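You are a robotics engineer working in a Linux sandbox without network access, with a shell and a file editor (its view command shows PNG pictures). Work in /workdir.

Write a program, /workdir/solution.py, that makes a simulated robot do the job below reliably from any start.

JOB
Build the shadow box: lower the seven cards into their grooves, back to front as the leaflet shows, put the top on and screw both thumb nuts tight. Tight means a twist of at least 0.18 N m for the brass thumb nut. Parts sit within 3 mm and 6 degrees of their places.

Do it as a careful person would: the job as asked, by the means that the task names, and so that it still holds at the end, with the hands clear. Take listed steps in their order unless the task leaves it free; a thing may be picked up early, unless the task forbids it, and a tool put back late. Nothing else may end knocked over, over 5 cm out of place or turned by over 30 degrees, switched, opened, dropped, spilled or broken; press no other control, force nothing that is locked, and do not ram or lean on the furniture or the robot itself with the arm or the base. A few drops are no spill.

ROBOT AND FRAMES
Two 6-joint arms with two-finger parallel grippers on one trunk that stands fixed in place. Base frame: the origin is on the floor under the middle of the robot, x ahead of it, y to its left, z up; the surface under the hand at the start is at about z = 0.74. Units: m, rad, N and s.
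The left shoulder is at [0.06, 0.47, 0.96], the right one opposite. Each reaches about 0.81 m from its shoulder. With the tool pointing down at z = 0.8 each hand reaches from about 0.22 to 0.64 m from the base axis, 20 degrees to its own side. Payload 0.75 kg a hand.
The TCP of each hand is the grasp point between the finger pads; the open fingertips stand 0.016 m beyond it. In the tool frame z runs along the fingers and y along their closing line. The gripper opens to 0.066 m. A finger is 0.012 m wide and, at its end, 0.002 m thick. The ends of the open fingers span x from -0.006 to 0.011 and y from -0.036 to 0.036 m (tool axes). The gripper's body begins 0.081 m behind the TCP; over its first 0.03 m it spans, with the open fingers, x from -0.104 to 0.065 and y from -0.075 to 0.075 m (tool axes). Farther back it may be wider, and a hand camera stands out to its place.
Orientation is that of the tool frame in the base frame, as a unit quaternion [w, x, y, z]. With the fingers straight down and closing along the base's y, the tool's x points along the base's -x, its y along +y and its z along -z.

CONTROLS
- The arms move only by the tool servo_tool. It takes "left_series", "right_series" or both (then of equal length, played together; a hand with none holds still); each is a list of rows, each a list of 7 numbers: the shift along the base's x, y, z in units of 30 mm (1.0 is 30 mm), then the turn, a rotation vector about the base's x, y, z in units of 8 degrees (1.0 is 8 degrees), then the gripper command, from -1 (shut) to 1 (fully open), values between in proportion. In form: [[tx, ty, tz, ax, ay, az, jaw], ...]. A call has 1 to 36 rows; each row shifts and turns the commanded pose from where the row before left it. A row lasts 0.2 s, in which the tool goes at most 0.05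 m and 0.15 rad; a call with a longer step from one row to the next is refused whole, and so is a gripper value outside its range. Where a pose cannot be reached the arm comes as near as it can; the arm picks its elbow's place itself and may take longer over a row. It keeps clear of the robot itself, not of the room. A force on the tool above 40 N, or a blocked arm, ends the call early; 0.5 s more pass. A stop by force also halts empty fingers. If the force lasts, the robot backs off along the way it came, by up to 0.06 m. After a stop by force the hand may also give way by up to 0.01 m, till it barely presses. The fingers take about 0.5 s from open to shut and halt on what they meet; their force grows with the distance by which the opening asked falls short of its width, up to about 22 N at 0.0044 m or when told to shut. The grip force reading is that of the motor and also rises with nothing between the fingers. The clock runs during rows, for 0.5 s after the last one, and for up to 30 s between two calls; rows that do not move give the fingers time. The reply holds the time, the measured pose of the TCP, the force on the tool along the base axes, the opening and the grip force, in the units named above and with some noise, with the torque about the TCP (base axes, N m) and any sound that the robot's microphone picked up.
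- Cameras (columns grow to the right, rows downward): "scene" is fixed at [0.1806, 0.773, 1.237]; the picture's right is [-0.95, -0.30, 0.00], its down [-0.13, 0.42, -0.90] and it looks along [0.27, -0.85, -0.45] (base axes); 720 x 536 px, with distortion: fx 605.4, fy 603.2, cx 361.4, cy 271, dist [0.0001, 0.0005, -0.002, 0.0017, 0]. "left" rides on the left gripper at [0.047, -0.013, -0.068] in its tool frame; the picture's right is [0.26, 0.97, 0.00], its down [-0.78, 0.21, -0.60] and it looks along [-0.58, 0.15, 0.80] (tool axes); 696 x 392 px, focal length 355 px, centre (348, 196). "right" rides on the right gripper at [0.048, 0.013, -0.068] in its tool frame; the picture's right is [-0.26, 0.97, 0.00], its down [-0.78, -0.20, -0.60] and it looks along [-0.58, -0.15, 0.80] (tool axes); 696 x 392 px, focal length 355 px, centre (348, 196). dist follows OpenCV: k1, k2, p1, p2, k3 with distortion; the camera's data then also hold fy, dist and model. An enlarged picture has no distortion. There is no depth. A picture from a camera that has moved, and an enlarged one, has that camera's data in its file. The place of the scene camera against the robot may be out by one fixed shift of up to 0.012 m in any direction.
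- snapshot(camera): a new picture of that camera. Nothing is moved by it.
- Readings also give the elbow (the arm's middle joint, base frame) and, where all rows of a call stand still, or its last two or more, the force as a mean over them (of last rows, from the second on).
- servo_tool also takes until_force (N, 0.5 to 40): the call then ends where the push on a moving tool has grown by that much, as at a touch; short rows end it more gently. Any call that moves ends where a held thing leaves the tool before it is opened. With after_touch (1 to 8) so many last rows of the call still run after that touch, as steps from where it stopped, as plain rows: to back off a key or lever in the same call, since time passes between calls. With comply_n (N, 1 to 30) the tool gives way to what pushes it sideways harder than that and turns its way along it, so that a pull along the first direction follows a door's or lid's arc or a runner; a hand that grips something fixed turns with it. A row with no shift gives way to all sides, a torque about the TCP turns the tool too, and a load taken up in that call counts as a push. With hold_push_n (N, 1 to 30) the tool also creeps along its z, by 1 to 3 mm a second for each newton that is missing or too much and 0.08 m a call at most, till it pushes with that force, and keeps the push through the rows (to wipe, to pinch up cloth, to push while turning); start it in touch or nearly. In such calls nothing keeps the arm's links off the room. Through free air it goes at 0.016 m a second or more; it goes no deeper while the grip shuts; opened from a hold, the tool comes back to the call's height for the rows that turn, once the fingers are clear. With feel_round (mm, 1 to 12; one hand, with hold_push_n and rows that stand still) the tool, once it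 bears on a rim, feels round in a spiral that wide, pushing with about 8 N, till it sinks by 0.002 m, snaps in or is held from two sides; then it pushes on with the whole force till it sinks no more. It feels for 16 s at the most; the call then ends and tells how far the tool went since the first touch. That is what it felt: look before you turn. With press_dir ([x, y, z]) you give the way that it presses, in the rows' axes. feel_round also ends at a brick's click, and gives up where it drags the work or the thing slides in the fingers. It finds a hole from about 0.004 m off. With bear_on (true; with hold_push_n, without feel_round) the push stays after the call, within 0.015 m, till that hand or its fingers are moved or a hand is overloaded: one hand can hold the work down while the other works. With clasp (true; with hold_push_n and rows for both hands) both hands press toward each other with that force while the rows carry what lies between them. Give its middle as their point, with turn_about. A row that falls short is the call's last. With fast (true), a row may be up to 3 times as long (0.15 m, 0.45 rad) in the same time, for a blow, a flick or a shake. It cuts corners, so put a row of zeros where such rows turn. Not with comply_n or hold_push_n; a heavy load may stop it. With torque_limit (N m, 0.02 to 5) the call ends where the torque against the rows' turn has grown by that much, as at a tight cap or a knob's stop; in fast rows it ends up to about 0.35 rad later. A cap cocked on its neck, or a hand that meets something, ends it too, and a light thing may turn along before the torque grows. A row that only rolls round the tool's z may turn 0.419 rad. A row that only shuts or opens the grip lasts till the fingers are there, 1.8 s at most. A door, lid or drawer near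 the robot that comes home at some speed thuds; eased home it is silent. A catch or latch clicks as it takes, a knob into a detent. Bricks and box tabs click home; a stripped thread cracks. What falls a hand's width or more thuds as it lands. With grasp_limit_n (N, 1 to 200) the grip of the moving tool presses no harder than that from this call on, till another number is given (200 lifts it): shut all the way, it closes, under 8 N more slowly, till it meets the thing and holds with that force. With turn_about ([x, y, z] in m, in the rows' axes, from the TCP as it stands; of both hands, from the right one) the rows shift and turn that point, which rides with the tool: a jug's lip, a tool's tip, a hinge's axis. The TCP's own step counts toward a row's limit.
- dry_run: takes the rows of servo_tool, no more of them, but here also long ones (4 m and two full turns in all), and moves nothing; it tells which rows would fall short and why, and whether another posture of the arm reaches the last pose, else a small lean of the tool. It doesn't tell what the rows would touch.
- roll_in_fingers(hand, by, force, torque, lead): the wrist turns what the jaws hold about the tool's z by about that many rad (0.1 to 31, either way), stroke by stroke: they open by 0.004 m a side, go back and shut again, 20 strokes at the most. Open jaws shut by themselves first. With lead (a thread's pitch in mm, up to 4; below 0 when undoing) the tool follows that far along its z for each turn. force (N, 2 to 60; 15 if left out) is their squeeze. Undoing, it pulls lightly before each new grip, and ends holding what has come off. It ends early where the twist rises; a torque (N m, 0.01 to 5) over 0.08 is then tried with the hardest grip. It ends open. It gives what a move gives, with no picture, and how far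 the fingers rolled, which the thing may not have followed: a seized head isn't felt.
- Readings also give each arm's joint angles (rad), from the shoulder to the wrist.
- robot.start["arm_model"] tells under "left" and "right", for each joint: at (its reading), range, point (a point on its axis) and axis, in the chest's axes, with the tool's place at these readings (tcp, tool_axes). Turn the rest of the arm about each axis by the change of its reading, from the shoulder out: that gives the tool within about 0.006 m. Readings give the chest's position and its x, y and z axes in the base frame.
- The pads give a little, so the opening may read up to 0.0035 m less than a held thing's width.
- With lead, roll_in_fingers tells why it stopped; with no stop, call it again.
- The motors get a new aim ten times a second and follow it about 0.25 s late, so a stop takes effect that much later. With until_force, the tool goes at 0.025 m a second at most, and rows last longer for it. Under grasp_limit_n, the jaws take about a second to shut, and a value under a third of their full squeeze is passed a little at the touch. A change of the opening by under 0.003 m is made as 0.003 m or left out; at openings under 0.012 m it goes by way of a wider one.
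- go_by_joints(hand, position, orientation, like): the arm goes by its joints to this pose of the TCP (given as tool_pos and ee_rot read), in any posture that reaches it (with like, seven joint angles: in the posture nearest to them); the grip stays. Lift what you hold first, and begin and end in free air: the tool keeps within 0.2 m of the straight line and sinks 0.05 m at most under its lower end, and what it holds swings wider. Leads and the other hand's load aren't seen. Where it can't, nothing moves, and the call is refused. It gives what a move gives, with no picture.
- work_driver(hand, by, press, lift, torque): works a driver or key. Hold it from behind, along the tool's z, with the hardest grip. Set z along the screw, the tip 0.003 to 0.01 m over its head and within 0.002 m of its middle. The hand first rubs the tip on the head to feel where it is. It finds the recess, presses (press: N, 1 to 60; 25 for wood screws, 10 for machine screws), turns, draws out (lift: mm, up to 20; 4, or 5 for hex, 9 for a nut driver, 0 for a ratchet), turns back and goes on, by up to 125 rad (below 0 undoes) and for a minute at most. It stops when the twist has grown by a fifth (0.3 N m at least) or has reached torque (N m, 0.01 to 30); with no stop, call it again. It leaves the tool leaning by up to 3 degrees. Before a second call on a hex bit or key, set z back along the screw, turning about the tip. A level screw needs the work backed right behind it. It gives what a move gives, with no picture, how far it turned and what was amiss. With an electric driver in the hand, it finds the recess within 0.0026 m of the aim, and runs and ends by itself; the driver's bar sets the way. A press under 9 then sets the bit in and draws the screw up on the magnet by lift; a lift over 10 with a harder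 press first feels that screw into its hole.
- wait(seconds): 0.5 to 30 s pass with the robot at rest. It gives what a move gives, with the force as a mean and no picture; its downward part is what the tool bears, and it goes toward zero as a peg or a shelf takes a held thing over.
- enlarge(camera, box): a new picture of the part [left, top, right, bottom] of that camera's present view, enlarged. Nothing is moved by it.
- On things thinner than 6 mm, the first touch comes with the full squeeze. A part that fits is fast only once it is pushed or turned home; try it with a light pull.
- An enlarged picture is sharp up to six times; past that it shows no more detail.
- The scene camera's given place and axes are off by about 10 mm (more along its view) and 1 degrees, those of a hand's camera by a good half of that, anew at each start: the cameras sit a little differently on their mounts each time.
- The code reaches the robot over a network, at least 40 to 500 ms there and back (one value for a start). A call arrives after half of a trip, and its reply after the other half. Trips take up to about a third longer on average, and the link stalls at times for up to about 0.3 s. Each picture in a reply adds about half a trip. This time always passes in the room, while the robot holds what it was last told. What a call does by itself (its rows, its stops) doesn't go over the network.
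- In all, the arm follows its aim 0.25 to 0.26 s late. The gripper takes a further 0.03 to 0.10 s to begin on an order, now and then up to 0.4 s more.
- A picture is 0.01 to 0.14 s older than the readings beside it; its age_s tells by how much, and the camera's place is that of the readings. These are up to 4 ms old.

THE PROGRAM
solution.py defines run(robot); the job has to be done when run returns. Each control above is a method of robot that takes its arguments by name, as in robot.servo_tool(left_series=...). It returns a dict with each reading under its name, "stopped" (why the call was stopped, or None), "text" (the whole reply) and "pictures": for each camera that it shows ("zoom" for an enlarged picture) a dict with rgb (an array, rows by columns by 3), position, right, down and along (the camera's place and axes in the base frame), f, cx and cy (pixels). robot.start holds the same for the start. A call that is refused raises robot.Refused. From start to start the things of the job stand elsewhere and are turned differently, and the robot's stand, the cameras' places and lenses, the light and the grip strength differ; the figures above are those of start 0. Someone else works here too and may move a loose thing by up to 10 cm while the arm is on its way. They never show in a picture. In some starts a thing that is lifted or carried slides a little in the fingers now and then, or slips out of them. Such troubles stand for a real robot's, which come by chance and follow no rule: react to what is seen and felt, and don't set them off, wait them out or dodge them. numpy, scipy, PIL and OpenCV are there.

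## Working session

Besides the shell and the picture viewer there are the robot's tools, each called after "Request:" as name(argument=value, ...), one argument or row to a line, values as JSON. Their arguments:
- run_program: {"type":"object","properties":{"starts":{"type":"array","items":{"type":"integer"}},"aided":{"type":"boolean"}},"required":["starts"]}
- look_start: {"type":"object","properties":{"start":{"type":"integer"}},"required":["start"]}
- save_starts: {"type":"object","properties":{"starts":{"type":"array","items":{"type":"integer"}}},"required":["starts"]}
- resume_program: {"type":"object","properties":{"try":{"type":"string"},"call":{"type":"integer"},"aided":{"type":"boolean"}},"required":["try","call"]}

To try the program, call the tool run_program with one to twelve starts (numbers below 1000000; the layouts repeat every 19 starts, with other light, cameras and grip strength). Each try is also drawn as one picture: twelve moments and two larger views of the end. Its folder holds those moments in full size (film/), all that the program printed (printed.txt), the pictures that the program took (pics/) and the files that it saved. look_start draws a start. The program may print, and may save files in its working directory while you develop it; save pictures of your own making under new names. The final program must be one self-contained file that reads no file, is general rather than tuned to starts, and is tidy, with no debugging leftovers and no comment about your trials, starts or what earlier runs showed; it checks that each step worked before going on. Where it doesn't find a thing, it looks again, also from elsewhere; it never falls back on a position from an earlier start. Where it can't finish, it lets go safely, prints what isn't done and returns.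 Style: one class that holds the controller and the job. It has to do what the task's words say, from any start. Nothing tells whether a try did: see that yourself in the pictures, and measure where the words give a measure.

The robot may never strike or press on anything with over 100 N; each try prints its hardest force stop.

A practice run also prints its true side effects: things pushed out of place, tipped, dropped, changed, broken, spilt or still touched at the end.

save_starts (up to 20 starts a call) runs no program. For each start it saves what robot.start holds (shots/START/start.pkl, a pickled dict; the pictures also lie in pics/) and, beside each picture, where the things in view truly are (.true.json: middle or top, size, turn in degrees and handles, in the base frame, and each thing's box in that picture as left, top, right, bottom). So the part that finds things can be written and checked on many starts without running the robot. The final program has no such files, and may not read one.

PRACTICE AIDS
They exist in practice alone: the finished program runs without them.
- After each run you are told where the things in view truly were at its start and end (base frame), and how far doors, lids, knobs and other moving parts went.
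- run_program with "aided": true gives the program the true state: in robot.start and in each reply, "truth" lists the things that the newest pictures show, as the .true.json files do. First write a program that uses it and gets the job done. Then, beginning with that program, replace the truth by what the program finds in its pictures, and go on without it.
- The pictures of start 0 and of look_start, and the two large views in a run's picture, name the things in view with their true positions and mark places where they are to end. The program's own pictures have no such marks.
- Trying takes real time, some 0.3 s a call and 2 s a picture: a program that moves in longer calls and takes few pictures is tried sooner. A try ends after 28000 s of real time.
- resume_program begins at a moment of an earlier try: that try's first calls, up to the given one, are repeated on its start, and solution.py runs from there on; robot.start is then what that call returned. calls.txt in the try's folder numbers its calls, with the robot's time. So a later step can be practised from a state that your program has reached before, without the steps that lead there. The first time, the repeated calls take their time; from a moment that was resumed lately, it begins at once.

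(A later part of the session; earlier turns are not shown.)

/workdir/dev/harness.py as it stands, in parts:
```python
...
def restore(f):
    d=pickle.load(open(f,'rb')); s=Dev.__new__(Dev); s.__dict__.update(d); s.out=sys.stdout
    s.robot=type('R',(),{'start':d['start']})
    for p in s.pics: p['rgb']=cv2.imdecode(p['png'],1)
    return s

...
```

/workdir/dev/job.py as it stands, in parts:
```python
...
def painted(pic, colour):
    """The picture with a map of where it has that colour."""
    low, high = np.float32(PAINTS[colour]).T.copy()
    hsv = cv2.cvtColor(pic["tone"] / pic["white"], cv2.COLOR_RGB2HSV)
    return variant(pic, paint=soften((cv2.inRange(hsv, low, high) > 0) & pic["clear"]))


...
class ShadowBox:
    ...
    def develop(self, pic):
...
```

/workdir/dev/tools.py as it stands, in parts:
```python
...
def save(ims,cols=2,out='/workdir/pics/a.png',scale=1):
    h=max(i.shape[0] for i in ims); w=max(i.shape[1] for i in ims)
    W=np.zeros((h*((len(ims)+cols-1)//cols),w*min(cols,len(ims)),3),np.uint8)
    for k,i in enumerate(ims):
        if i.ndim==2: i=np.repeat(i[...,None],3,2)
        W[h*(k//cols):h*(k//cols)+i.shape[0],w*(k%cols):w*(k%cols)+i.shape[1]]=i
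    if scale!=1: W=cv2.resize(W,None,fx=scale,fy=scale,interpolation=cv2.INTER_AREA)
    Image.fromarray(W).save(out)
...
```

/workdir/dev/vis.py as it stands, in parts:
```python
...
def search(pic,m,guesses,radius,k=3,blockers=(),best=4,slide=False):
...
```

Request:
run_program(
  starts=[244,245,246,247,248,249,250,251,252,256,257,260],
)

```text
start 244: the program ran to its end; ended at 839 s after 492 calls; force stops 0; side effects: none; picture: runs/051_start244/film.png
truly, at the start (base frame, m): black tree card middle [0.51, -0.18, 0.787], turned -90.0 degrees; green meadow card middle [0.505, 0.195, 0.787], turned -90.0 degrees; teal pine wood card middle [0.63, -0.18, 0.787], turned -90.0 degrees; blue hill card middle [0.565, 0.195, 0.787], turned -90.0 degrees; purple mountain card middle [0.57, -0.18, 0.787], turned -90.0 degrees; pink cloud card middle [0.445, 0.195, 0.787], turned -90.0 degrees; yellow sun card middle [0.625, 0.195, 0.787], turned -90.0 degrees; oak top with a knob middle [0.513, 0.4, 0.767], turned -153.0 degrees; brass thumb nut middle [0.613, -0.295, 0.751], turned 72.0 degrees; brass thumb nut middle [0.535, -0.3, 0.751], turned 90.0 degrees; grooved oak frame middle [0.55, 0.01, 0.802], turned -90.0 degrees; shadow box project tray middle [0.53, 0.01, 0.75], turned -90.0 degrees
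truly, at the end (base frame, m): black tree card middle [0.523, 0.006, 0.797], turned -90.0 degrees; green meadow card middle [0.532, 0.006, 0.797], turned -90.0 degrees; teal pine wood card middle [0.541, 0.006, 0.797], turned -90.0 degrees; oak top with a knob middle [0.55, 0.006, 0.851], turned 90.0 degrees; brass thumb nut middle [0.55, 0.072, 0.852], turned 72.0 degrees; brass thumb nut middle [0.55, -0.062, 0.852], turned 25.0 degrees; grooved oak frame middle [0.55, 0.005, 0.802], turned -90.0 degrees; shadow box project tray middle [0.53, 0.01, 0.75], turned -90.0 degrees
The right nut is down and bore 0.35 N m.
The left nut is down and bore 0.33 N m.
The shadow box is built.

start 245: the program ran to its end; ended at 886 s after 497 calls; force stops 0; side effects: none; picture: runs/051_start245/film.png
truly, at the start (base frame, m): black tree card middle [0.41, -0.28, 0.787], turned -90.0 degrees; green meadow card middle [0.405, 0.095, 0.787], turned -90.0 degrees; teal pine wood card middle [0.53, -0.28, 0.787], turned -90.0 degrees; blue hill card middle [0.465, 0.095, 0.787], turned -90.0 degrees; purple mountain card middle [0.47, -0.28, 0.787], turned -90.0 degrees; pink cloud card middle [0.345, 0.095, 0.787], turned -90.0 degrees; yellow sun card middle [0.525, 0.095, 0.787], turned -90.0 degrees; oak top with a knob middle [0.435, 0.288, 0.767], turned -173.0 degrees; brass thumb nut middle [0.493, -0.414, 0.751], turned -142.0 degrees; brass thumb nut middle [0.428, -0.412, 0.751], turned 4.0 degrees; grooved oak frame middle [0.449, -0.09, 0.802], turned -90.0 degrees; shadow box project tray middle [0.43, -0.09, 0.75], turned -90.0 degrees; shadow box leaflet middle [0.749, -0.027, 0.873], turned -85.0 degrees
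truly, at the end (base frame, m): black tree card middle [0.424, -0.09, 0.797], turned -90.0 degrees; green meadow card middle [0.433, -0.09, 0.797], turned -90.0 degrees; teal pine wood card middle [0.442, -0.09, 0.797], turned -90.0 degrees; blue hill card middle [0.451, -0.09, 0.797], turned -90.0 degrees; oak top with a knob middle [0.451, -0.089, 0.851], turned 90.0 degrees; brass thumb nut middle [0.451, -0.157, 0.852], turned -154.0 degrees; brass thumb nut middle [0.451, -0.023, 0.852], turned -108.0 degrees; grooved oak frame middle [0.45, -0.09, 0.802], turned -90.0 degrees; shadow box project tray middle [0.43, -0.09, 0.75], turned -90.0 degrees
The right nut is down and bore 0.34 N m.
The left nut is down and bore 0.35 N m.
The shadow box is built.

start 246: the program ran to its end; ended at 892 s after 454 calls; force stops 0; side effects: none; picture: runs/051_start246/film.png
truly, at the start (base frame, m): black tree card middle [0.36, -0.18, 0.787], turned -90.0 degrees; green meadow card middle [0.355, 0.195, 0.787], turned -90.0 degrees; teal pine wood card middle [0.48, -0.18, 0.787], turned -90.0 degrees; blue hill card middle [0.415, 0.195, 0.787], turned -90.0 degrees; purple mountain card middle [0.42, -0.18, 0.787], turned -90.0 degrees; pink cloud card middle [0.295, 0.195, 0.787], turned -90.0 degrees; yellow sun card middle [0.475, 0.195, 0.787], turned -90.0 degrees; oak top with a knob middle [0.465, 0.379, 0.767], turned 130.0 degrees; brass thumb nut middle [0.455, -0.3, 0.751], turned 90.0 degrees; brass thumb nut middle [0.385, -0.3, 0.751], turned 90.0 degrees; grooved oak frame middle [0.399, 0.01, 0.802], turned -90.0 degrees; shadow box project tray middle [0.38, 0.01, 0.75], turned -90.0 degrees; shadow box leaflet middle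 [0.674, 0.031, 0.873], turned -92.0 degrees
truly, at the end (base frame, m): black tree card middle [0.372, 0.01, 0.797], turned -87.0 degrees; green meadow card middle [0.381, 0.012, 0.797], turned -87.0 degrees; teal pine wood card middle [0.39, 0.012, 0.797], turned -87.0 degrees; oak top with a knob middle [0.4, 0.013, 0.851], turned 93.0 degrees; brass thumb nut middle [0.396, 0.079, 0.852], turned 75.0 degrees; brass thumb nut middle [0.403, -0.055, 0.852], turned 72.0 degrees; grooved oak frame middle [0.399, 0.012, 0.802], turned -87.0 degrees; shadow box project tray middle [0.38, 0.01, 0.75], turned -90.0 degrees
The right nut is down and bore 0.33 N m.
The left nut is down and bore 0.32 N m.
The shadow box is built.

start 247: the program ran to its end; ended at 787 s after 483 calls; force stops 0; side effects: none; picture: runs/051_start247/film.png
truly, at the start (base frame, m): black tree card middle [0.46, -0.23, 0.787], turned -90.0 degrees; green meadow card middle [0.455, 0.145, 0.787], turned -90.0 degrees; teal pine wood card middle [0.58, -0.23, 0.787], turned -90.0 degrees; blue hill card middle [0.515, 0.145, 0.787], turned -90.0 degrees; purple mountain card middle [0.52, -0.23, 0.787], turned -90.0 degrees; pink cloud card middle [0.395, 0.145, 0.787], turned -90.0 degrees; yellow sun card middle [0.575, 0.145, 0.787], turned -90.0 degrees; oak top with a knob middle [0.477, 0.315, 0.766], turned 18.0 degrees; brass thumb nut middle [0.555, -0.35, 0.751], turned 90.0 degrees; brass thumb nut middle [0.495, -0.331, 0.751], turned 154.0 degrees; grooved oak frame middle [0.5, -0.04, 0.802], turned -90.0 degrees; shadow box project tray middle [0.48, -0.04, 0.75], turned -90.0 degrees
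truly, at the end (base frame, m): black tree card middle [0.472, -0.042, 0.797], turned -89.0 degrees; green meadow card middle [0.481, -0.042, 0.797], turned -89.0 degrees; teal pine wood card middle [0.49, -0.041, 0.797], turned -89.0 degrees; blue hill card middle [0.499, -0.041, 0.797], turned -89.0 degrees; oak top with a knob middle [0.5, -0.042, 0.851], turned -90.0 degrees; brass thumb nut middle [0.499, -0.109, 0.852], turned 71.0 degrees; brass thumb nut middle [0.498, 0.025, 0.852], turned 171.0 degrees; grooved oak frame middle [0.498, -0.042, 0.802], turned -90.0 degrees; shadow box project tray middle [0.48, -0.04, 0.75], turned -90.0 degrees
The right nut is down and bore 0.35 N m.
The left nut is down and bore 0.33 N m.
The shadow box is built.

start 248: the program ran to its end; ended at 897 s after 514 calls; force stops 0; side effects: none; picture: runs/051_start248/film.png
truly, at the start (base frame, m): black tree card middle [0.51, -0.18, 0.787], turned -90.0 degrees; green meadow card middle [0.505, 0.195, 0.787], turned -90.0 degrees; teal pine wood card middle [0.63, -0.18, 0.787], turned -90.0 degrees; blue hill card middle [0.565, 0.195, 0.787], turned -90.0 degrees; purple mountain card middle [0.57, -0.18, 0.787], turned -90.0 degrees; pink cloud card middle [0.445, 0.195, 0.787], turned -90.0 degrees; yellow sun card middle [0.625, 0.195, 0.787], turned -90.0 degrees; oak top with a knob middle [0.505, 0.377, 0.767], turned -41.0 degrees; brass thumb nut middle [0.605, -0.3, 0.751], turned 90.0 degrees; brass thumb nut middle [0.535, -0.3, 0.751], turned 90.0 degrees; grooved oak frame middle [0.55, 0.01, 0.802], turned -90.0 degrees; shadow box project tray middle [0.53, 0.01, 0.75], turned -90.0 degrees
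truly, at the end (base frame, m): black tree card middle [0.523, 0.01, 0.797], turned -91.0 degrees; green meadow card middle [0.532, 0.009, 0.797], turned -90.0 degrees; teal pine wood card middle [0.541, 0.009, 0.797], turned -90.0 degrees; oak top with a knob middle [0.551, 0.01, 0.851], turned -90.0 degrees; brass thumb nut middle [0.551, 0.076, 0.852], turned 119.0 degrees; brass thumb nut middle [0.55, -0.058, 0.852], turned 70.0 degrees; grooved oak frame middle [0.55, 0.009, 0.802], turned -90.0 degrees
The right nut is down and bore 0.34 N m.
The left nut is down and bore 0.33 N m.
The shadow box is built.

start 249: the program ran to its end; ended at 802 s after 516 calls; force stops 0; side effects: none; picture: runs/051_start249/film.png
truly, at the start (base frame, m): black tree card middle [0.46, -0.18, 0.787], turned -90.0 degrees; green meadow card middle [0.455, 0.195, 0.787], turned -90.0 degrees; teal pine wood card middle [0.58, -0.18, 0.787], turned -90.0 degrees; blue hill card middle [0.515, 0.195, 0.787], turned -90.0 degrees; purple mountain card middle [0.52, -0.18, 0.787], turned -90.0 degrees; pink cloud card middle [0.395, 0.195, 0.787], turned -90.0 degrees; yellow sun card middle [0.575, 0.195, 0.787], turned -90.0 degrees; oak top with a knob middle [0.374, 0.352, 0.767], turned 17.0 degrees; brass thumb nut middle [0.555, -0.3, 0.751], turned 90.0 degrees; brass thumb nut middle [0.478, -0.32, 0.751], turned 27.0 degrees; grooved oak frame middle [0.5, 0.01, 0.802], turned -90.0 degrees; shadow box project tray middle [0.48, 0.01, 0.75], turned -90.0 degrees
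truly, at the end (base frame, m): black tree card middle [0.474, 0.009, 0.797], turned -90.0 degrees; green meadow card middle [0.483, 0.009, 0.797], turned -90.0 degrees; teal pine wood card middle [0.492, 0.009, 0.797], turned -90.0 degrees; oak top with a knob middle [0.501, 0.009, 0.851], turned -90.0 degrees; brass thumb nut middle [0.501, -0.058, 0.852], turned 56.0 degrees; brass thumb nut middle [0.501, 0.076, 0.852], turned 23.0 degrees; grooved oak frame middle [0.501, 0.009, 0.802], turned -90.0 degrees; shadow box project tray middle [0.48, 0.01, 0.75], turned -90.0 degrees
The right nut is down and bore 0.33 N m.
The left nut is down and bore 0.33 N m.
The shadow box is built.

start 250: the program ran to its end; ended at 1004 s after 515 calls; force stops 0; side effects: none; picture: runs/051_start250/film.png
truly, at the start (base frame, m): black tree card middle [0.46, -0.18, 0.787], turned -90.0 degrees; green meadow card middle [0.455, 0.195, 0.787], turned -90.0 degrees; teal pine wood card middle [0.58, -0.18, 0.787], turned -90.0 degrees; blue hill card middle [0.515, 0.195, 0.787], turned -90.0 degrees; purple mountain card middle [0.52, -0.18, 0.787], turned -90.0 degrees; pink cloud card middle [0.395, 0.195, 0.787], turned -90.0 degrees; yellow sun card middle [0.575, 0.195, 0.787], turned -90.0 degrees; oak top with a knob middle [0.559, 0.397, 0.767], turned -112.0 degrees; brass thumb nut middle [0.537, -0.308, 0.751], turned 68.0 degrees; brass thumb nut middle [0.485, -0.3, 0.751], turned 90.0 degrees; grooved oak frame middle [0.499, 0.01, 0.802], turned -90.0 degrees; shadow box project tray middle [0.48, 0.01, 0.75], turned -90.0 degrees
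truly, at the end (base frame, m): black tree card middle [0.47, 0.007, 0.797], turned -90.0 degrees; green meadow card middle [0.479, 0.007, 0.797], turned -90.0 degrees; teal pine wood card middle [0.488, 0.007, 0.797], turned -90.0 degrees; oak top with a knob middle [0.497, 0.008, 0.851], turned -90.0 degrees; brass thumb nut middle [0.497, -0.06, 0.852], turned -19.0 degrees; brass thumb nut middle [0.497, 0.074, 0.852], turned 99.0 degrees; grooved oak frame middle [0.496, 0.007, 0.802], turned -90.0 degrees; shadow box project tray middle [0.48, 0.01, 0.75], turned -90.0 degrees
The right nut is down and bore 0.35 N m.
The left nut is down and bore 0.33 N m.
The shadow box is built.

start 251: the program ran to its end; ended at 789 s after 506 calls; force stops 0; side effects: none; picture: runs/051_start251/film.png
truly, at the start (base frame, m): black tree card middle [0.46, -0.18, 0.787], turned -90.0 degrees; green meadow card middle [0.455, 0.195, 0.787], turned -90.0 degrees; teal pine wood card middle [0.58, -0.18, 0.787], turned -90.0 degrees; blue hill card middle [0.515, 0.195, 0.787], turned -90.0 degrees; purple mountain card middle [0.52, -0.18, 0.787], turned -90.0 degrees; pink cloud card middle [0.395, 0.195, 0.787], turned -90.0 degrees; yellow sun card middle [0.575, 0.195, 0.787], turned -90.0 degrees; oak top with a knob middle [0.58, 0.313, 0.766], turned -178.0 degrees; brass thumb nut middle [0.565, -0.317, 0.751], turned -16.0 degrees; brass thumb nut middle [0.485, -0.3, 0.751], turned 90.0 degrees; grooved oak frame middle [0.499, 0.01, 0.802], turned -90.0 degrees; shadow box project tray middle [0.48, 0.01, 0.75], turned -90.0 degrees
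truly, at the end (base frame, m): black tree card middle [0.474, 0.009, 0.797], turned -90.0 degrees; green meadow card middle [0.483, 0.01, 0.797], turned -90.0 degrees; teal pine wood card middle [0.492, 0.009, 0.797], turned -90.0 degrees; oak top with a knob middle [0.501, 0.009, 0.851], turned 90.0 degrees; brass thumb nut middle [0.501, 0.077, 0.852], turned 2.0 degrees; brass thumb nut middle [0.501, -0.057, 0.852], turned 35.0 degrees; grooved oak frame middle [0.5, 0.01, 0.802], turned -90.0 degrees; shadow box project tray middle [0.48, 0.01, 0.75], turned -90.0 degrees
The right nut is down and bore 0.34 N m.
The left nut is down and bore 0.32 N m.
The shadow box is built.

start 252: the program ran to its end; ended at 740 s after 469 calls; force stops 0; side effects: none; picture: runs/051_start252/film.png
truly, at the start (base frame, m): black tree card middle [0.46, -0.18, 0.787], turned -90.0 degrees; green meadow card middle [0.455, 0.195, 0.787], turned -90.0 degrees; teal pine wood card middle [0.58, -0.18, 0.787], turned -90.0 degrees; blue hill card middle [0.515, 0.195, 0.787], turned -90.0 degrees; purple mountain card middle [0.52, -0.18, 0.787], turned -90.0 degrees; pink cloud card middle [0.395, 0.195, 0.787], turned -90.0 degrees; yellow sun card middle [0.575, 0.195, 0.787], turned -90.0 degrees; oak top with a knob middle [0.552, 0.403, 0.767], turned -144.0 degrees; brass thumb nut middle [0.555, -0.3, 0.751], turned 90.0 degrees; brass thumb nut middle [0.485, -0.3, 0.751], turned 90.0 degrees; grooved oak frame middle [0.5, 0.01, 0.802], turned -90.0 degrees; shadow box project tray middle [0.48, 0.01, 0.75], turned -90.0 degrees
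truly, at the end (base frame, m): black tree card middle [0.472, 0.01, 0.797], turned -90.0 degrees; green meadow card middle [0.481, 0.01, 0.797], turned -90.0 degrees; teal pine wood card middle [0.49, 0.01, 0.797], turned -90.0 degrees; oak top with a knob middle [0.499, 0.01, 0.851], turned 90.0 degrees; brass thumb nut middle [0.499, 0.076, 0.852], turned 97.0 degrees; brass thumb nut middle [0.499, -0.058, 0.852], turned 56.0 degrees; grooved oak frame middle [0.499, 0.009, 0.802], turned -90.0 degrees; shadow box project tray middle [0.48, 0.01, 0.75], turned -90.0 degrees
The right nut is down and bore 0.33 N m.
The left nut is down and bore 0.34 N m.
The shadow box is built.

start 256: the program ran to its end; ended at 830 s after 495 calls; force stops 0; side effects: none; picture: runs/051_start256/film.png
truly, at the start (base frame, m): black tree card middle [0.46, -0.18, 0.787], turned -90.0 degrees; green meadow card middle [0.455, 0.195, 0.787], turned -90.0 degrees; teal pine wood card middle [0.58, -0.18, 0.787], turned -90.0 degrees; blue hill card middle [0.515, 0.195, 0.787], turned -90.0 degrees; purple mountain card middle [0.52, -0.18, 0.787], turned -90.0 degrees; pink cloud card middle [0.395, 0.195, 0.787], turned -90.0 degrees; yellow sun card middle [0.575, 0.195, 0.787], turned -90.0 degrees; oak top with a knob middle [0.406, 0.357, 0.764], turned -112.0 degrees; brass thumb nut middle [0.555, -0.3, 0.751], turned 90.0 degrees; brass thumb nut middle [0.473, -0.295, 0.751], turned -165.0 degrees; grooved oak frame middle [0.499, 0.01, 0.802], turned -90.0 degrees; shadow box project tray middle [0.48, 0.01, 0.75], turned -90.0 degrees
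truly, at the end (base frame, m): black tree card middle [0.473, 0.008, 0.797], turned -90.0 degrees; green meadow card middle [0.482, 0.008, 0.797], turned -90.0 degrees; teal pine wood card middle [0.491, 0.008, 0.797], turned -90.0 degrees; oak top with a knob middle [0.5, 0.009, 0.851], turned -90.0 degrees; brass thumb nut middle [0.5, -0.059, 0.852], turned 51.0 degrees; brass thumb nut middle [0.5, 0.075, 0.852], turned -169.0 degrees; grooved oak frame middle [0.5, 0.008, 0.802], turned -90.0 degrees; shadow box project tray middle [0.48, 0.01, 0.75], turned -90.0 degrees
The right nut is down and bore 0.33 N m.
The left nut is down and bore 0.36 N m.
The shadow box is built.

start 257: the program ran to its end; ended at 925 s after 526 calls; force stops 0; side effects: none; picture: runs/051_start257/film.png
truly, at the start (base frame, m): black tree card middle [0.51, -0.18, 0.787], turned -90.0 degrees; green meadow card middle [0.505, 0.195, 0.787], turned -90.0 degrees; teal pine wood card middle [0.63, -0.18, 0.787], turned -90.0 degrees; blue hill card middle [0.565, 0.195, 0.787], turned -90.0 degrees; purple mountain card middle [0.57, -0.18, 0.787], turned -90.0 degrees; pink cloud card middle [0.445, 0.195, 0.787], turned -90.0 degrees; yellow sun card middle [0.625, 0.195, 0.787], turned -90.0 degrees; oak top with a knob middle [0.477, 0.325, 0.763], turned 2.0 degrees; brass thumb nut middle [0.588, -0.32, 0.751], turned 67.0 degrees; brass thumb nut middle [0.535, -0.3, 0.751], turned 90.0 degrees; grooved oak frame middle [0.55, 0.01, 0.802], turned -90.0 degrees; shadow box project tray middle [0.53, 0.01, 0.75], turned -90.0 degrees
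truly, at the end (base frame, m): black tree card middle [0.524, 0.007, 0.797], turned -90.0 degrees; green meadow card middle [0.532, 0.008, 0.797], turned -90.0 degrees; teal pine wood card middle [0.542, 0.007, 0.797], turned -90.0 degrees; oak top with a knob middle [0.551, 0.008, 0.851], turned -90.0 degrees; brass thumb nut middle [0.55, 0.074, 0.852], turned 69.0 degrees; brass thumb nut middle [0.551, -0.06, 0.852], turned 70.0 degrees; grooved oak frame middle [0.55, 0.007, 0.802], turned -90.0 degrees; shadow box project tray middle [0.53, 0.01, 0.75], turned -90.0 degrees
Trouble with putting the left nut on: the nut is not at the fingers.
The right nut is down and bore 0.27 N m.
The left nut is down and bore 0.32 N m.
The shadow box is built.

start 260: the program ran to its end; ended at 813 s after 486 calls; force stops 0; side effects: none; picture: runs/051_start260/film.png
truly, at the start (base frame, m): black tree card middle [0.41, -0.18, 0.787], turned -90.0 degrees; green meadow card middle [0.405, 0.195, 0.787], turned -90.0 degrees; teal pine wood card middle [0.53, -0.18, 0.787], turned -90.0 degrees; blue hill card middle [0.465, 0.195, 0.787], turned -90.0 degrees; purple mountain card middle [0.47, -0.18, 0.787], turned -90.0 degrees; pink cloud card middle [0.345, 0.195, 0.787], turned -90.0 degrees; yellow sun card middle [0.525, 0.195, 0.787], turned -90.0 degrees; oak top with a knob middle [0.465, 0.363, 0.766], turned -63.0 degrees; brass thumb nut middle [0.498, -0.28, 0.751], turned 155.0 degrees; brass thumb nut middle [0.439, -0.284, 0.751], turned -98.0 degrees; grooved oak frame middle [0.449, 0.01, 0.802], turned -90.0 degrees; shadow box project tray middle [0.43, 0.01, 0.75], turned -90.0 degrees; shadow box leaflet middle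 [0.72, 0.031, 0.873], turned -96.0 degrees
truly, at the end (base frame, m): black tree card middle [0.401, 0.018, 0.797], turned -91.0 degrees; green meadow card middle [0.41, 0.019, 0.797], turned -92.0 degrees; teal pine wood card middle [0.419, 0.018, 0.797], turned -91.0 degrees; blue hill card middle [0.428, 0.018, 0.797], turned -91.0 degrees; oak top with a knob middle [0.428, 0.018, 0.851], turned -91.0 degrees; brass thumb nut middle [0.43, 0.084, 0.852], turned 123.0 degrees; brass thumb nut middle [0.426, -0.05, 0.852], turned -155.0 degrees; grooved oak frame middle [0.427, 0.017, 0.802], turned -91.0 degrees; shadow box project tray middle [0.43, 0.01, 0.75], turned -90.0 degrees
The right nut is down and bore 0.30 N m.
The left nut is down and bore 0.32 N m.
The shadow box is built.
```

```bash
cd /workdir && cp -r src src_v7 && cat > /tmp/nm.py <<'E'
import glob,re,sys,numpy as np
for f in sorted(glob.glob(f'runs/{sys.argv[1]}_start*/log.txt')):
    t=open(f).read()
    mis=[float(x) for x in re.search(r' misses \[(.*)\]',t).group(1).split()]
    fq=[float(x) for x in re.findall(r' frame ([\d.]+) \[',t)]
    cq=[float(x) for x in re.findall(r' (?:yellow|pink|purple|blue|teal|green|black) ([\d.]+) \[.*moved',t)]
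    pre=[float(x) for x in re.findall(r' (?:yellow|pink|purple|blue|teal|green|black) ([\d.]+) \(',t)]
    nq=[float(x) for x in re.findall(r'^ *\d+ +[\d.]+ nut ([\d.]+)',t,re.M)]
    bq=[float(x) for x in re.findall(r' box ([\d.]+)',t)]
    tq=[float(x) for x in re.findall(r' top ([\d.]+) \[.*moved',t)]
    seat=[np.array([float(x) for x in m.split()]) for m in re.findall(r' seat \w+ \[(.*)\]',t)]
    on=re.findall(r' (?:top|nut) on ([\d.]+)',t)
    print(f[9:-8],'miss %.2f'%max(mis),'frame %.2f'%min(fq),'pre %.2f'%min(pre),'card %.2f'%min(cq),'top %.2f'%min(tq),'nut %.2f'%min(nq),'box %.2f'%min(bq),'seat %.2f'%min(s[:2].mean()-s[2:].mean() for s in seat),'on',on,'corners',t.count(' corners '),'toptries',len(tq)//3,'holes',t.count(' hole '),'stops',t.count('torque grew')//2,'strokes',t.count(' height '))
E
python3 /tmp/nm.py 051; python3 /tmp/nm.py 047
```

```text
start244 miss 0.38 frame 0.66 pre 0.43 card 0.86 top 0.87 nut 0.60 box 0.63 seat 0.84 on ['0.793', '0.859', '0.878'] corners 9 toptries 1 holes 3 stops 2 strokes 23
start245 miss 0.31 frame 0.66 pre 0.69 card 0.65 top 0.87 nut 0.72 box 0.57 seat 0.87 on ['0.841', '0.829', '0.757'] corners 8 toptries 1 holes 4 stops 2 strokes 24
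start246 miss 0.39 frame 0.65 pre 0.18 card 0.90 top 0.80 nut 0.73 box 0.46 seat 0.86 on ['0.873', '0.904', '0.823'] corners 7 toptries 1 holes 2 stops 2 strokes 24
start247 miss 0.31 frame 0.62 pre 0.32 card 0.81 top 0.75 nut 0.66 box 0.63 seat 0.88 on ['0.816', '0.867', '0.772'] corners 7 toptries 1 holes 2 stops 2 strokes 23
start248 miss 0.29 frame 0.69 pre 0.42 card 0.78 top 0.89 nut 0.62 box 0.64 seat 0.81 on ['0.847', '0.867', '0.817'] corners 7 toptries 2 holes 2 stops 2 strokes 24
start249 miss 0.23 frame 0.65 pre 0.29 card 0.87 top 0.70 nut 0.77 box 0.58 seat 0.87 on ['0.781', '0.903', '0.833'] corners 7 toptries 2 holes 2 stops 2 strokes 23
start250 miss 0.29 frame 0.60 pre 0.31 card 0.84 top 0.76 nut 0.53 box 0.59 seat 0.90 on ['0.753', '0.889', '0.83'] corners 11 toptries 1 holes 2 stops 2 strokes 24
start251 miss 0.39 frame 0.67 pre 0.32 card 0.86 top 0.82 nut 0.62 box 0.59 seat 0.86 on ['0.802', '0.857', '0.842'] corners 7 toptries 1 holes 3 stops 2 strokes 23
start252 miss 0.31 frame 0.65 pre 0.48 card 0.85 top 0.81 nut 0.69 box 0.56 seat 0.92 on ['0.797', '0.863', '0.845'] corners 7 toptries 1 holes 2 stops 2 strokes 23
start256 miss 0.92 frame 0.64 pre 0.47 card 0.83 top 0.80 nut 0.56 box 0.61 seat 0.90 on ['0.852', '0.881', '0.82'] corners 8 toptries 1 holes 2 stops 2 strokes 23
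start257 miss 0.33 frame 0.65 pre 0.67 card 0.83 top 0.85 nut 0.19 box 0.59 seat 0.83 on ['0.811', '0.123', '0.871', '0.804'] corners 8 toptries 1 holes 2 stops 2 strokes 23
start260 miss 0.48 frame 0.68 pre 0.29 card 0.85 top 0.75 nut 0.75 box 0.65 seat 0.94 on ['0.84', '0.861', '0.821'] corners 8 toptries 1 holes 3 stops 2 strokes 23
start232 miss 2.78 frame 0.70 pre 0.24 card 0.89 top 0.87 nut 0.74 box 0.52 seat 0.91 on ['0.863', '0.921', '0.884'] corners 7 toptries 1 holes 2 stops 2 strokes 23
start233 miss 2.51 frame 0.58 pre 0.66 card 0.75 top 0.85 nut 0.77 box 0.57 seat 0.89 on ['0.358', '0.851', '0.804', '0.741'] corners 7 toptries 2 holes 2 stops 2 strokes 23
start234 miss 0.42 frame 0.61 pre 0.41 card 0.78 top 0.79 nut 0.78 box 0.63 seat 0.90 on ['0.877', '0.815', '0.82'] corners 9 toptries 1 holes 3 stops 2 strokes 25
start235 miss 0.23 frame 0.68 pre 0.32 card 0.86 top 0.90 nut 0.75 box 0.54 seat 0.89 on ['0.878', '0.919', '0.238', '0.816'] corners 7 toptries 1 holes 2 stops 2 strokes 23
start236 miss 0.34 frame 0.65 pre 0.63 card 0.88 top 0.61 nut 0.55 box 0.51 seat 0.87 on ['0.779', '0.858', '0.832'] corners 8 toptries 1 holes 2 stops 2 strokes 24
start237 miss 0.28 frame 0.62 pre 0.59 card 0.79 top 0.87 nut 0.53 box 0.57 seat 0.92 on ['0.822', '0.843', '0.831'] corners 7 toptries 1 holes 3 stops 21 strokes 43
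start238 miss 1.53 frame 0.65 pre 0.58 card 0.77 top 0.80 nut 0.29 box 0.39 seat 0.83 on ['0.833', '0.871', '0.155', '0.802'] corners 15 toptries 1 holes 3 stops 1 strokes 17
start239 miss 0.38 frame 0.72 pre 0.33 card 0.84 top 0.74 nut 0.76 box 0.55 seat 0.92 on ['0.833', '0.891', '0.815'] corners 9 toptries 1 holes 3 stops 2 strokes 23
start240 miss 0.37 frame 0.69 pre 0.21 card 0.87 top 0.88 nut 0.47 box 0.57 seat 0.92 on ['0.886', '0.914', '0.801'] corners 7 toptries 1 holes 2 stops 2 strokes 23
start241 miss 0.36 frame 0.65 pre 0.47 card 0.84 top 0.57 nut 0.74 box 0.64 seat 0.95 on ['0.798', '0.886', '0.865'] corners 8 toptries 1 holes 3 stops 2 strokes 24
start242 miss 0.22 frame 0.63 pre 0.32 card 0.80 top 0.83 nut 0.04 box 0.62 seat 0.85 on ['0.836', '0.81', '0.147', '0.816'] corners 8 toptries 1 holes 2 stops 2 strokes 23
start243 miss 0.28 frame 0.66 pre 0.47 card 0.77 top 0.71 nut 0.59 box 0.57 seat 0.83 on ['0.8', '0.898', '0.862'] corners 7 toptries 1 holes 2 stops 2 strokes 23
```

```bash
cd /workdir && grep -hE "^ *[0-9]+ +[0-9.]+ nut 0\.[0-6]" runs/051_start*/log.txt runs/047_start2{32,33,34,35,36,37,39,40,41,42,43}/log.txt | cut -c1-150; grep -E " (yellow|pink|purple|blue|teal|green|black) 0\.[12][0-9]* \(" runs/051_start*/log.txt | cut -c1-170; grep -E "misses|calibrated| frame \[|frame 0\.[0-9]*$" runs/051_start256/log.txt; grep -E "corners" runs/051_start250/log.txt
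```

```text
 21  38.3 nut 0.596 [ 611.87 -295.76  743.78] [-0.  0.  0.]
 21  36.2 nut 0.663 [ 488.59 -332.3   743.91] [-0.    0.01  0.  ]
 21  39.6 nut 0.623 [ 608.35 -302.11  744.15] [-0.    0.   -0.28]
 21  42.7 nut 0.531 [ 490.04 -294.35  743.79] [-0.   -0.    0.07]
256 501.3 nut 0.699 [-0.41  0.35  0.46  0.19 -0.23  0.  ] [ 8.47  0.32 66.39] in frame [  68.44 -293.45    0.34]
 21  35.4 nut 0.624 [ 483.17 -303.33  744.47] [-0. -0. -0.]
 21  33.8 nut 0.689 [ 553.42 -290.72  742.9 ] [-0.    0.01  0.  ]
 21  37.6 nut 0.56 [ 482.   -294.3   743.71] [-0.   -0.   -0.13]
236 424.6 nut 0.188
 21  34.4 nut 0.553 [ 482.73 -308.71  748.96] [-45.8   12.38 143.8 ]
 21  40.3 nut 0.534 [ 481.32 -294.84  744.38] [-0.1  -0.43  0.14]
 21  42.3 nut 0.473 [ 555.09 -299.71  744.39] [-0.    0.   -0.29]
278 466.1 nut 0.038
 21  37.1 nut 0.59 [ 605.07 -354.39  743.59] [-0.  0.  0.]
runs/051_start246/log.txt:141 294.8 black 0.183 (array([ 2.68, -1.27, -0.2 ]), array([ 2.29,  0.85, -1.81]))
runs/051_start249/log.txt:173 281.8 black 0.289 (array([ 0.91, -4.14, -0.09]), array([-0.1 ,  0.77, -1.79]))
runs/051_start260/log.txt:158 277.8 black 0.287 (array([ 1.01, -9.07, -0.35]), array([ 0.48,  1.1 , -1.44]))
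  8  10.1 frame [np.float64(0.78), np.float64(0.83)]
 11  16.1 frame 0.712
 13  20.4 frame 0.738
 15  23.9 frame 0.728
 17  28.1 frame 0.754
 17  28.1 misses [0.92 0.28 0.68 0.6  0.21 0.17]
 17  28.1 calibrated [0.28 0.14 0.2  0.2  0.21] [508.76  11.54 743.78] 0.264
216 377.8 nut 0.851 [-1.02 -0.46 -0.34 -0.45  0.62 -0.  ] [ 6.36 -0.51 66.87] in frame [  52.6  -294.31    0.13]
228 396.2 nut 0.903 [ 1.35 -1.42  0.03 -1.52  0.3   0.  ] [ 3.56 -0.51 20.08] in frame [  2.32  69.   135.26]
231 399.8 nut 0.909 [-0.35  0.09  0.21 -0.15  0.12  0.  ] [ 3.76 -0.5  19.72] in frame [ -0.52  66.98 105.62]
242 415.2 nut 0.864 [-1.56 -0.59 -0.37  0.01  0.31 -0.  ] [ 2.46 -0.11 60.05] in frame [ 136.38 -298.14    1.41]
252 429.7 nut 0.766 [ 1.12 -0.02  0.16 -0.12 -0.13  0.  ] [ 2.6  -0.32 18.29] in frame [  2.52 -66.32 133.9 ]
255 433.4 nut 0.805 [ 0.52 -0.17  0.04 -0.08 -0.08 -0.  ] [ 2.06 -0.35 18.25] in frame [  0.22 -67.88 106.64]
261 445.7 nut 0.871 [ 0.15 -0.47  3.68  0.16 -0.07  0.  ] [ 0.94 -0.4  41.13] in frame [  0.15  66.53 107.28]
266 453.9 nut 0.917 [-0.08 -0.46  3.53  0.08  0.31 -0.  ] [-1.83 -1.98 56.26] in frame [ -0.08 -67.46 107.13]
272 461.4 nut 0.798 [ 0.07 -0.19  1.35 -0.03  0.13 -0.  ] [ 1.18  0.31 21.06] in frame [  0.07 -67.19 104.95]
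275 467.3 nut 0.831 [ 0.92  0.43  0.69 -0.08 -0.25  0.  ] [-0.56 -2.01 24.62] in frame [  0.92 -66.57 104.29]
280 473.0 nut 0.815 [-0.23 -0.33  0.91 -0.24 -0.04  0.01] [ 0.46 -0.61 17.86] in frame [ -0.23 -67.33 104.51]
282 474.9 nut 0.828 [ 0.25  0.05  0.81  0.03  0.07 -0.  ] [ 1.64  0.62 20.07] in frame [  0.25 -66.95 104.41]
285 481.3 nut 0.834 [ 0.53  0.25 -0.31  0.1  -0.12 -0.  ] [ 0.68  0.49 28.73] in frame [  0.53 -66.75 103.29]
290 487.3 nut 0.824 [-0.32  0.15  0.39  0.24  0.06 -0.  ] [ 1.54  0.37 20.38] in frame [ -0.32 -66.85 103.99]
293 493.8 nut 0.807 [1.26 0.42 0.01 0.28 0.14 0.  ] [ 0.7   1.28 28.44] in frame [  1.26 -66.58 103.61]
298 499.7 nut 0.815 [ 0.05 -0.42 -0.14 -0.55 -0.01  0.03] [-0.1  -0.08 21.6 ] in frame [  0.05 -67.42 103.46]
301 505.5 nut 0.814 [ 0.86  0.85 -0.57  0.35  0.45  0.  ] [ 2.17 -0.78 29.16] in frame [  0.86 -66.15 103.03]
306 511.4 nut 0.798 [ 0.81 -1.06 -0.61 -0.41  0.03  0.03] [ 0.72 -2.74 19.31] in frame [  0.81 -68.06 102.99]
309 518.1 nut 0.825 [-0.73 -0.15 -0.33  0.09  0.06  0.  ] [ 2.03 -0.3  27.45] in frame [ -0.73 -67.15 103.27]
312 521.3 nut 0.79 [ 0.23  0.24 -1.26  0.06  0.12  0.  ] [ 1.64 -0.14 21.1 ] in frame [  0.23 -66.76 102.34]
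315 527.7 nut 0.845 [ 1.62  0.7  -1.98  0.07  0.05  0.  ] [ 0.01 -1.34 27.46] in frame [  1.62 -66.3  101.62]
318 531.0 nut 0.804 [ 0.09  0.29 -1.06  0.05 -0.11  0.  ] [-0.07 -0.69 19.27] in frame [  0.09 -66.71 102.54]
321 537.3 nut 0.827 [ 1.28 -0.26 -1.35  0.29  0.02  0.  ] [ 1.95 -0.25 28.47] in frame [  1.28 -67.26 102.25]
326 543.2 nut 0.812 [-0.11 -0.34 -1.43  0.01  0.13  0.  ] [-0.2  -1.31 17.04] in frame [ -0.11 -67.34 102.17]
328 545.0 nut 0.818 [-0.1  -0.02 -1.58 -0.03 -0.01 -0.  ] [ 0.58 -0.11 20.25] in frame [ -0.1  -67.02 102.02]
331 551.4 nut 0.836 [ 0.3   0.01 -2.    0.07  0.11  0.  ] [ 0.35 -0.48 26.72] in frame [  0.3  -66.99 101.6 ]
335 556.1 nut 0.796 [-0.18  0.12 -1.98  0.03 -0.05 -0.  ] [ 1.46  1.01 20.26] in frame [ -0.18 -66.88 101.62]
338 564.3 nut 0.841 [ 1.38 -0.11 -2.53  0.04  0.02 -0.  ] [ 1.38 -0.51 28.69] in frame [  1.38 -67.11 101.07]
342 568.9 nut 0.815 [-0.15 -0.13 -2.4   0.19  0.04  0.01] [ 0.26 -0.15 20.22] in frame [ -0.15 -67.13 101.2 ]
345 578.8 nut 0.825 [-0.62 -1.15 -2.72 -0.06  0.01 -0.  ] [-0.31  1.05 26.22] in frame [ -0.62 -68.15 100.88]
350 584.6 nut 0.786 [-0.27 -0.07 -2.98  0.04  0.25 -0.  ] [ 1.38  0.13 19.59] in frame [ -0.27 -67.07 100.62]
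353 592.4 nut 0.834 [ 2.38  1.27 -3.05 -0.03 -0.03 -0.  ] [ 1.39 -1.55 26.62] in frame [  2.38 -65.73 100.55]
358 598.4 nut 0.794 [ 0.08 -0.19 -3.19 -0.02  0.1  -0.  ] [ 1.59 -1.01 22.17] in frame [  0.08 -67.19 100.41]
363 604.2 nut 0.783 [-0.34 -0.14 -3.05 -0.06  0.42 -0.  ] [ 0.37 -0.15 19.2 ] in frame [ -0.34 -67.14 100.55]
382 634.6 nut 0.885 [-1.99  0.51 -2.74  0.53 -0.06  0.  ] [-5.13 -3.36 45.17] in frame [ -1.99 -66.49 100.86]
388 649.6 nut 0.912 [ 0.56 -1.3   1.1   0.2   0.11  0.  ] [ 5.82 -2.93 57.24] in frame [  0.56  65.7  104.7 ]
395 658.3 nut 0.853 [-0.26  0.49  1.64  0.31  0.11 -0.  ] [ 0.93  0.19 19.98] in frame [ -0.26  67.49 105.24]
398 664.6 nut 0.887 [ 2.03 -0.95  0.59  0.26 -0.01  0.  ] [ 0.71 -1.4  26.9 ] in frame [  2.03  66.05 104.19]
401 667.7 nut 0.825 [ 0.29 -0.09  1.1   0.16  0.33 -0.  ] [ 1.57  0.47 19.85] in frame [  0.29  66.91 104.7 ]
404 674.5 nut 0.882 [ 0.96  0.53 -0.32  0.4   0.35  0.  ] [ 0.12 -0.35 25.17] in frame [  0.96  67.53 103.28]
408 678.9 nut 0.863 [-0.16 -0.57 -0.3   0.43  0.07 -0.  ] [ 1.36 -0.83 19.9 ] in frame [ -0.16  66.43 103.3 ]
411 685.6 nut 0.862 [ 0.68  0.21 -0.22  0.31  0.22 -0.  ] [ 0.94  0.78 27.34] in frame [  0.68  67.21 103.38]
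414 688.6 nut 0.861 [-0.31  0.03  0.4   0.34  0.36  0.  ] [ 0.48 -0.01 20.39] in frame [ -0.31  67.03 104.  ]
417 695.2 nut 0.898 [ 0.21 -0.05 -0.16  0.43  0.45 -0.  ] [-0.23 -0.35 26.64] in frame [  0.21  66.95 103.44]
420 698.3 nut 0.872 [ 0.39  0.03  0.17  0.5   0.26 -0.  ] [ 0.61 -0.37 18.88] in frame [  0.39  67.03 103.77]
423 705.7 nut 0.863 [ 0.96 -0.21 -0.51  0.49  0.07 -0.  ] [ 0.07 -1.86 24.4 ] in frame [  0.96  66.79 103.09]
427 710.3 nut 0.868 [ 0.3  -0.2  -0.47  0.44 -0.16  0.  ] [ 0.39  0.23 20.03] in frame [  0.3   66.8  103.13]
430 716.7 nut 0.878 [ 1.39  0.61 -1.26  0.49  0.11  0.  ] [ 0.43  0.32 26.4 ] in frame [  1.39  67.61 102.34]
435 722.6 nut 0.877 [-0.02  0.14 -0.5   0.45 -0.08  0.  ] [ 0.84 -0.76 20.88] in frame [ -0.02  67.14 103.1 ]
438 729.0 nut 0.848 [ 0.32 -0.27 -0.98  0.27  0.01 -0.  ] [ 0.14  0.03 26.56] in frame [  0.32  66.73 102.62]
440 730.9 nut 0.864 [-0.34 -0.02 -1.06  0.39  0.32 -0.  ] [-0.12  0.66 20.96] in frame [ -0.34  66.98 102.54]
443 736.9 nut 0.877 [ 1.71  0.16 -2.05  0.16  0.11  0.  ] [ 1.   -1.17 25.52] in frame [  1.71  67.16 101.55]
447 741.2 nut 0.842 [-0.37 -0.28 -1.46  0.72  0.06  0.02] [ 1.14  0.55 19.34] in frame [ -0.37  66.72 102.14]
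450 747.6 nut 0.864 [ 1.6   0.58 -2.43  0.15  0.2  -0.  ] [ 0.54  0.92 28.79] in frame [  1.6   67.58 101.17]
455 753.5 nut 0.851 [-0.01 -0.15 -1.65  0.37  0.1  -0.  ] [ 1.49  0.06 19.48] in frame [ -0.01  66.85 101.95]
458 763.0 nut 0.823 [ 0.41 -0.1  -2.46  0.23  0.09 -0.  ] [ 2.78  0.21 22.75] in frame [  0.41  66.9  101.14]
462 767.4 nut 0.854 [-0.3   0.11 -2.57  0.38  0.13  0.  ] [ 1.25 -0.74 20.45] in frame [ -0.3   67.11 101.03]
 56 108.9 corners [ 0.31 -0.03 78.62  0.47 -0.03 78.84]
 76 143.6 corners [ 0.62  0.92 74.99  0.72  0.92 74.85]
 96 185.5 corners [-0.97  0.51 79.05 -0.54  0.51 78.34]
122 237.4 corners [ 0.47  2.05 77.07 -0.08  2.08 79.71]
148 288.9 corners [-1.06  0.4  80.16 -0.43  0.4  78.96]
169 332.9 corners [ 0.03  0.38 78.85  0.31  0.39 80.62]
192 380.3 corners [ 5.45 -6.77 69.68  2.61 -6.55 76.29]
201 394.4 corners [-3.29  5.62 96.27  0.7   6.65 81.26]
207 404.1 corners [ 5.06 -5.71 76.71  1.59 -5.65 75.38]
214 414.9 corners [ 6.01 -7.25 73.64  2.49 -7.06 79.35]
222 427.6 corners [ 1.42 -1.99 76.25 -0.08 -1.92 72.63]
```

View /workdir/runs/051_start257/film.png

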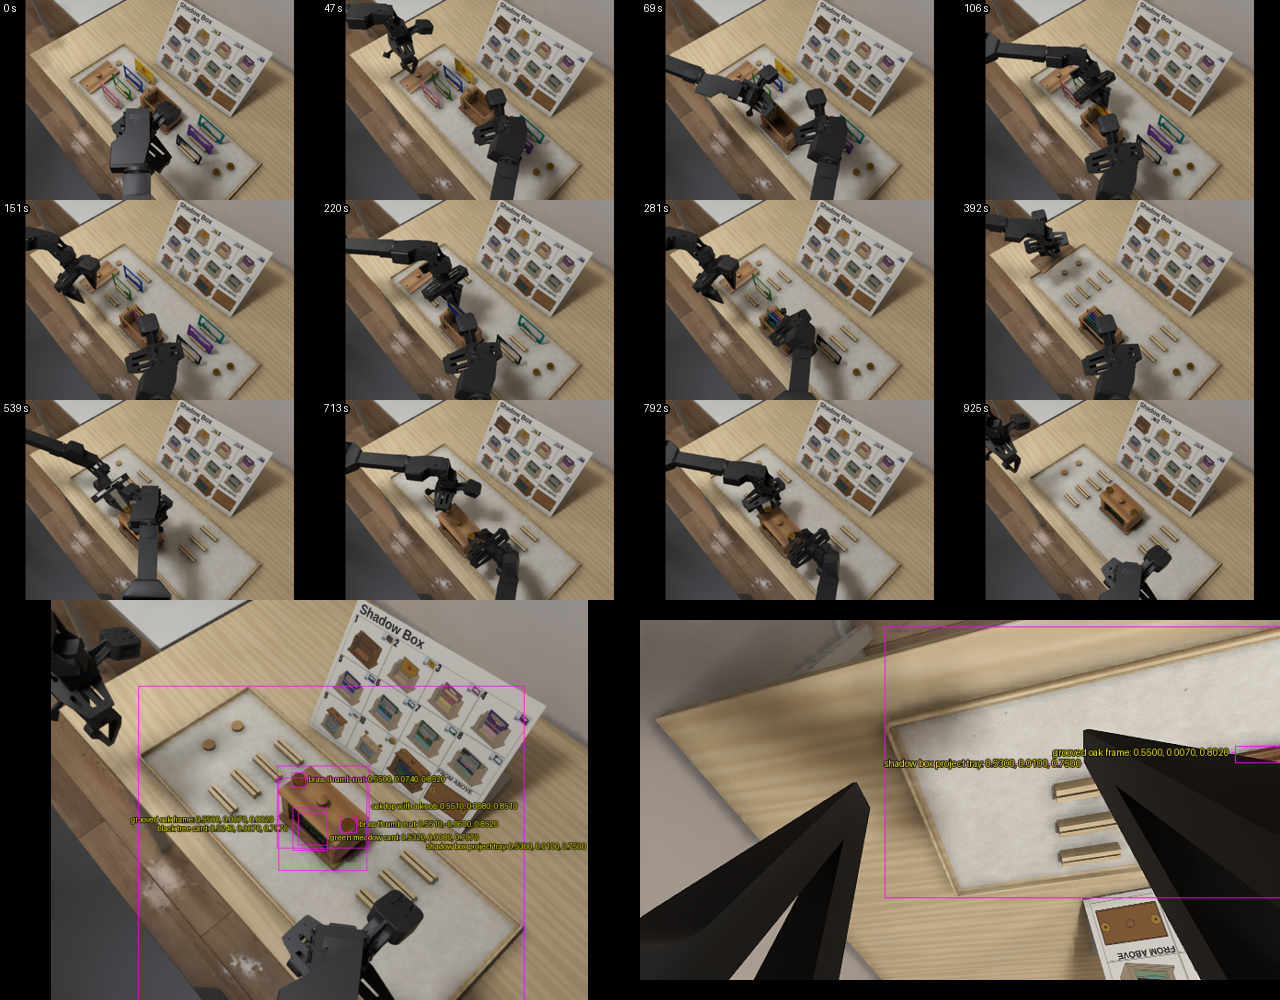

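```bash
cd /workdir && awk '/STEP putting the black/{p=1} /STEP putting the top/{p=0} p' runs/051_start250/log.txt | grep -E "black|corners|frame" | cut -c1-170; cat > /tmp/bk.py <<'E'
import sys; sys.path.insert(0,'/workdir/dev')
from tools import *
s=restore('/workdir/runs/051_start250/log.pkl')
ims=[]
for p in s.pics:
    if p['call'] in (185,186,187,188,192,201,222):
        pic=s.develop(dict(p)); q=painted(pic,'black'); print(p['call'],p['hand'])
        if p['hand']=='left': ims+=[p['rgb'],np.uint8(q['paint']*255)]
save(ims[:6],2)
E
python3 /tmp/bk.py
```

```text
173 339.8 STEP putting the black card in
177 355.3 black 0.307 (array([-0.2 , -9.87, -0.24]), array([-0.1 ,  0.74, -1.28]))
188 373.9 frame 0.778 [-0.34  0.19  0.23  0.15 -0.06  0.04]
188 373.9 black 0.925 [  0.78  -3.48 127.37  -0.21  -0.04   0.37] moved [ 0.31 -0.66  1.35  0.53  0.06  0.27]
192 380.3 frame 0.786 [-0.16  0.09 -0.12  0.02  0.01 -0.07]
192 380.3 black 0.937 [  6.33 -11.77  70.22  -3.23  -3.24  -1.28] moved [  8.35 -12.87  -6.3   -3.18  -3.25  -1.42]
192 380.3 corners [ 5.45 -6.77 69.68  2.61 -6.55 76.29]
194 383.5 frame 0.778 [-0.01 -0.    0.02 -0.03 -0.01 -0.  ]
194 383.5 black 0.915 [  0.33  -1.44 117.72  -0.94  -1.67  -0.33] moved [-2.96  3.45  1.96  2.04  1.81  0.96]
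201 394.4 frame 0.782 [-1.57  2.   -0.21 -0.03 -0.04 -1.79]
201 394.4 black 0.841 [-1.01  5.56 88.48  7.21  3.72  2.17] moved [-5.2   8.9   0.84  6.75  4.06  0.81]
201 394.4 corners [-3.29  5.62 96.27  0.7   6.65 81.26]
203 397.5 frame 0.788 [-0.01 -0.02 -0.03  0.04  0.05 -0.02]
203 397.5 black 0.906 [  0.68   7.36 133.58   7.03   2.71   2.17] moved [ 1.24 -0.74  0.98 -0.38 -0.86 -0.17]
207 404.1 frame 0.775 [-0.12  0.06 -0.09 -0.02  0.    0.  ]
207 404.1 black 0.888 [  6.   -11.24  73.06   0.62  -1.13  -1.68] moved [ 6.89 -8.55 -5.37  0.42 -1.39 -1.51]
207 404.1 corners [ 5.06 -5.71 76.71  1.59 -5.65 75.38]
209 407.2 frame 0.784 [-0.01  0.07  0.06  0.   -0.01  0.01]
209 407.2 black 0.93 [  0.65  -1.25 119.45   1.84  -0.71  -0.13] moved [-2.44  4.73  2.16  1.03  0.24  1.41]
214 414.9 frame 0.78 [-0.   -0.07 -0.14  0.01  0.03 -0.03]
214 414.9 black 0.85 [  7.07 -12.98  73.37  -2.8   -2.48  -1.64] moved [  8.49 -13.14  -6.33  -2.75  -2.6   -1.69]
214 414.9 corners [ 6.01 -7.25 73.64  2.49 -7.06 79.35]
216 418.2 frame 0.775 [ 0.    0.03  0.18 -0.02 -0.02  0.02]
216 418.2 black 0.902 [  1.75   1.6  120.71  -0.7   -1.36  -0.05] moved [-3.56  6.37  2.77  1.9   1.02  1.62]
222 427.6 frame 0.802 [-0.01 -0.08 -0.04  0.02 -0.01 -0.  ]
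222 427.6 black 0.901 [ 2.41 -5.56 72.5   1.75  0.43 -0.72] moved [ 2.7  -3.84 -5.16  1.86  0.42 -0.71]
222 427.6 corners [ 1.42 -1.99 76.25 -0.08 -1.92 72.63]
226 434.9 frame 0.773 [-1.34 -0.18 -0.1   0.01  0.02  0.44]
226 434.9 seat black [1.   0.99 0.29 0.07 0.04 0.  ]
188 left
192 left
201 left
222 left
```

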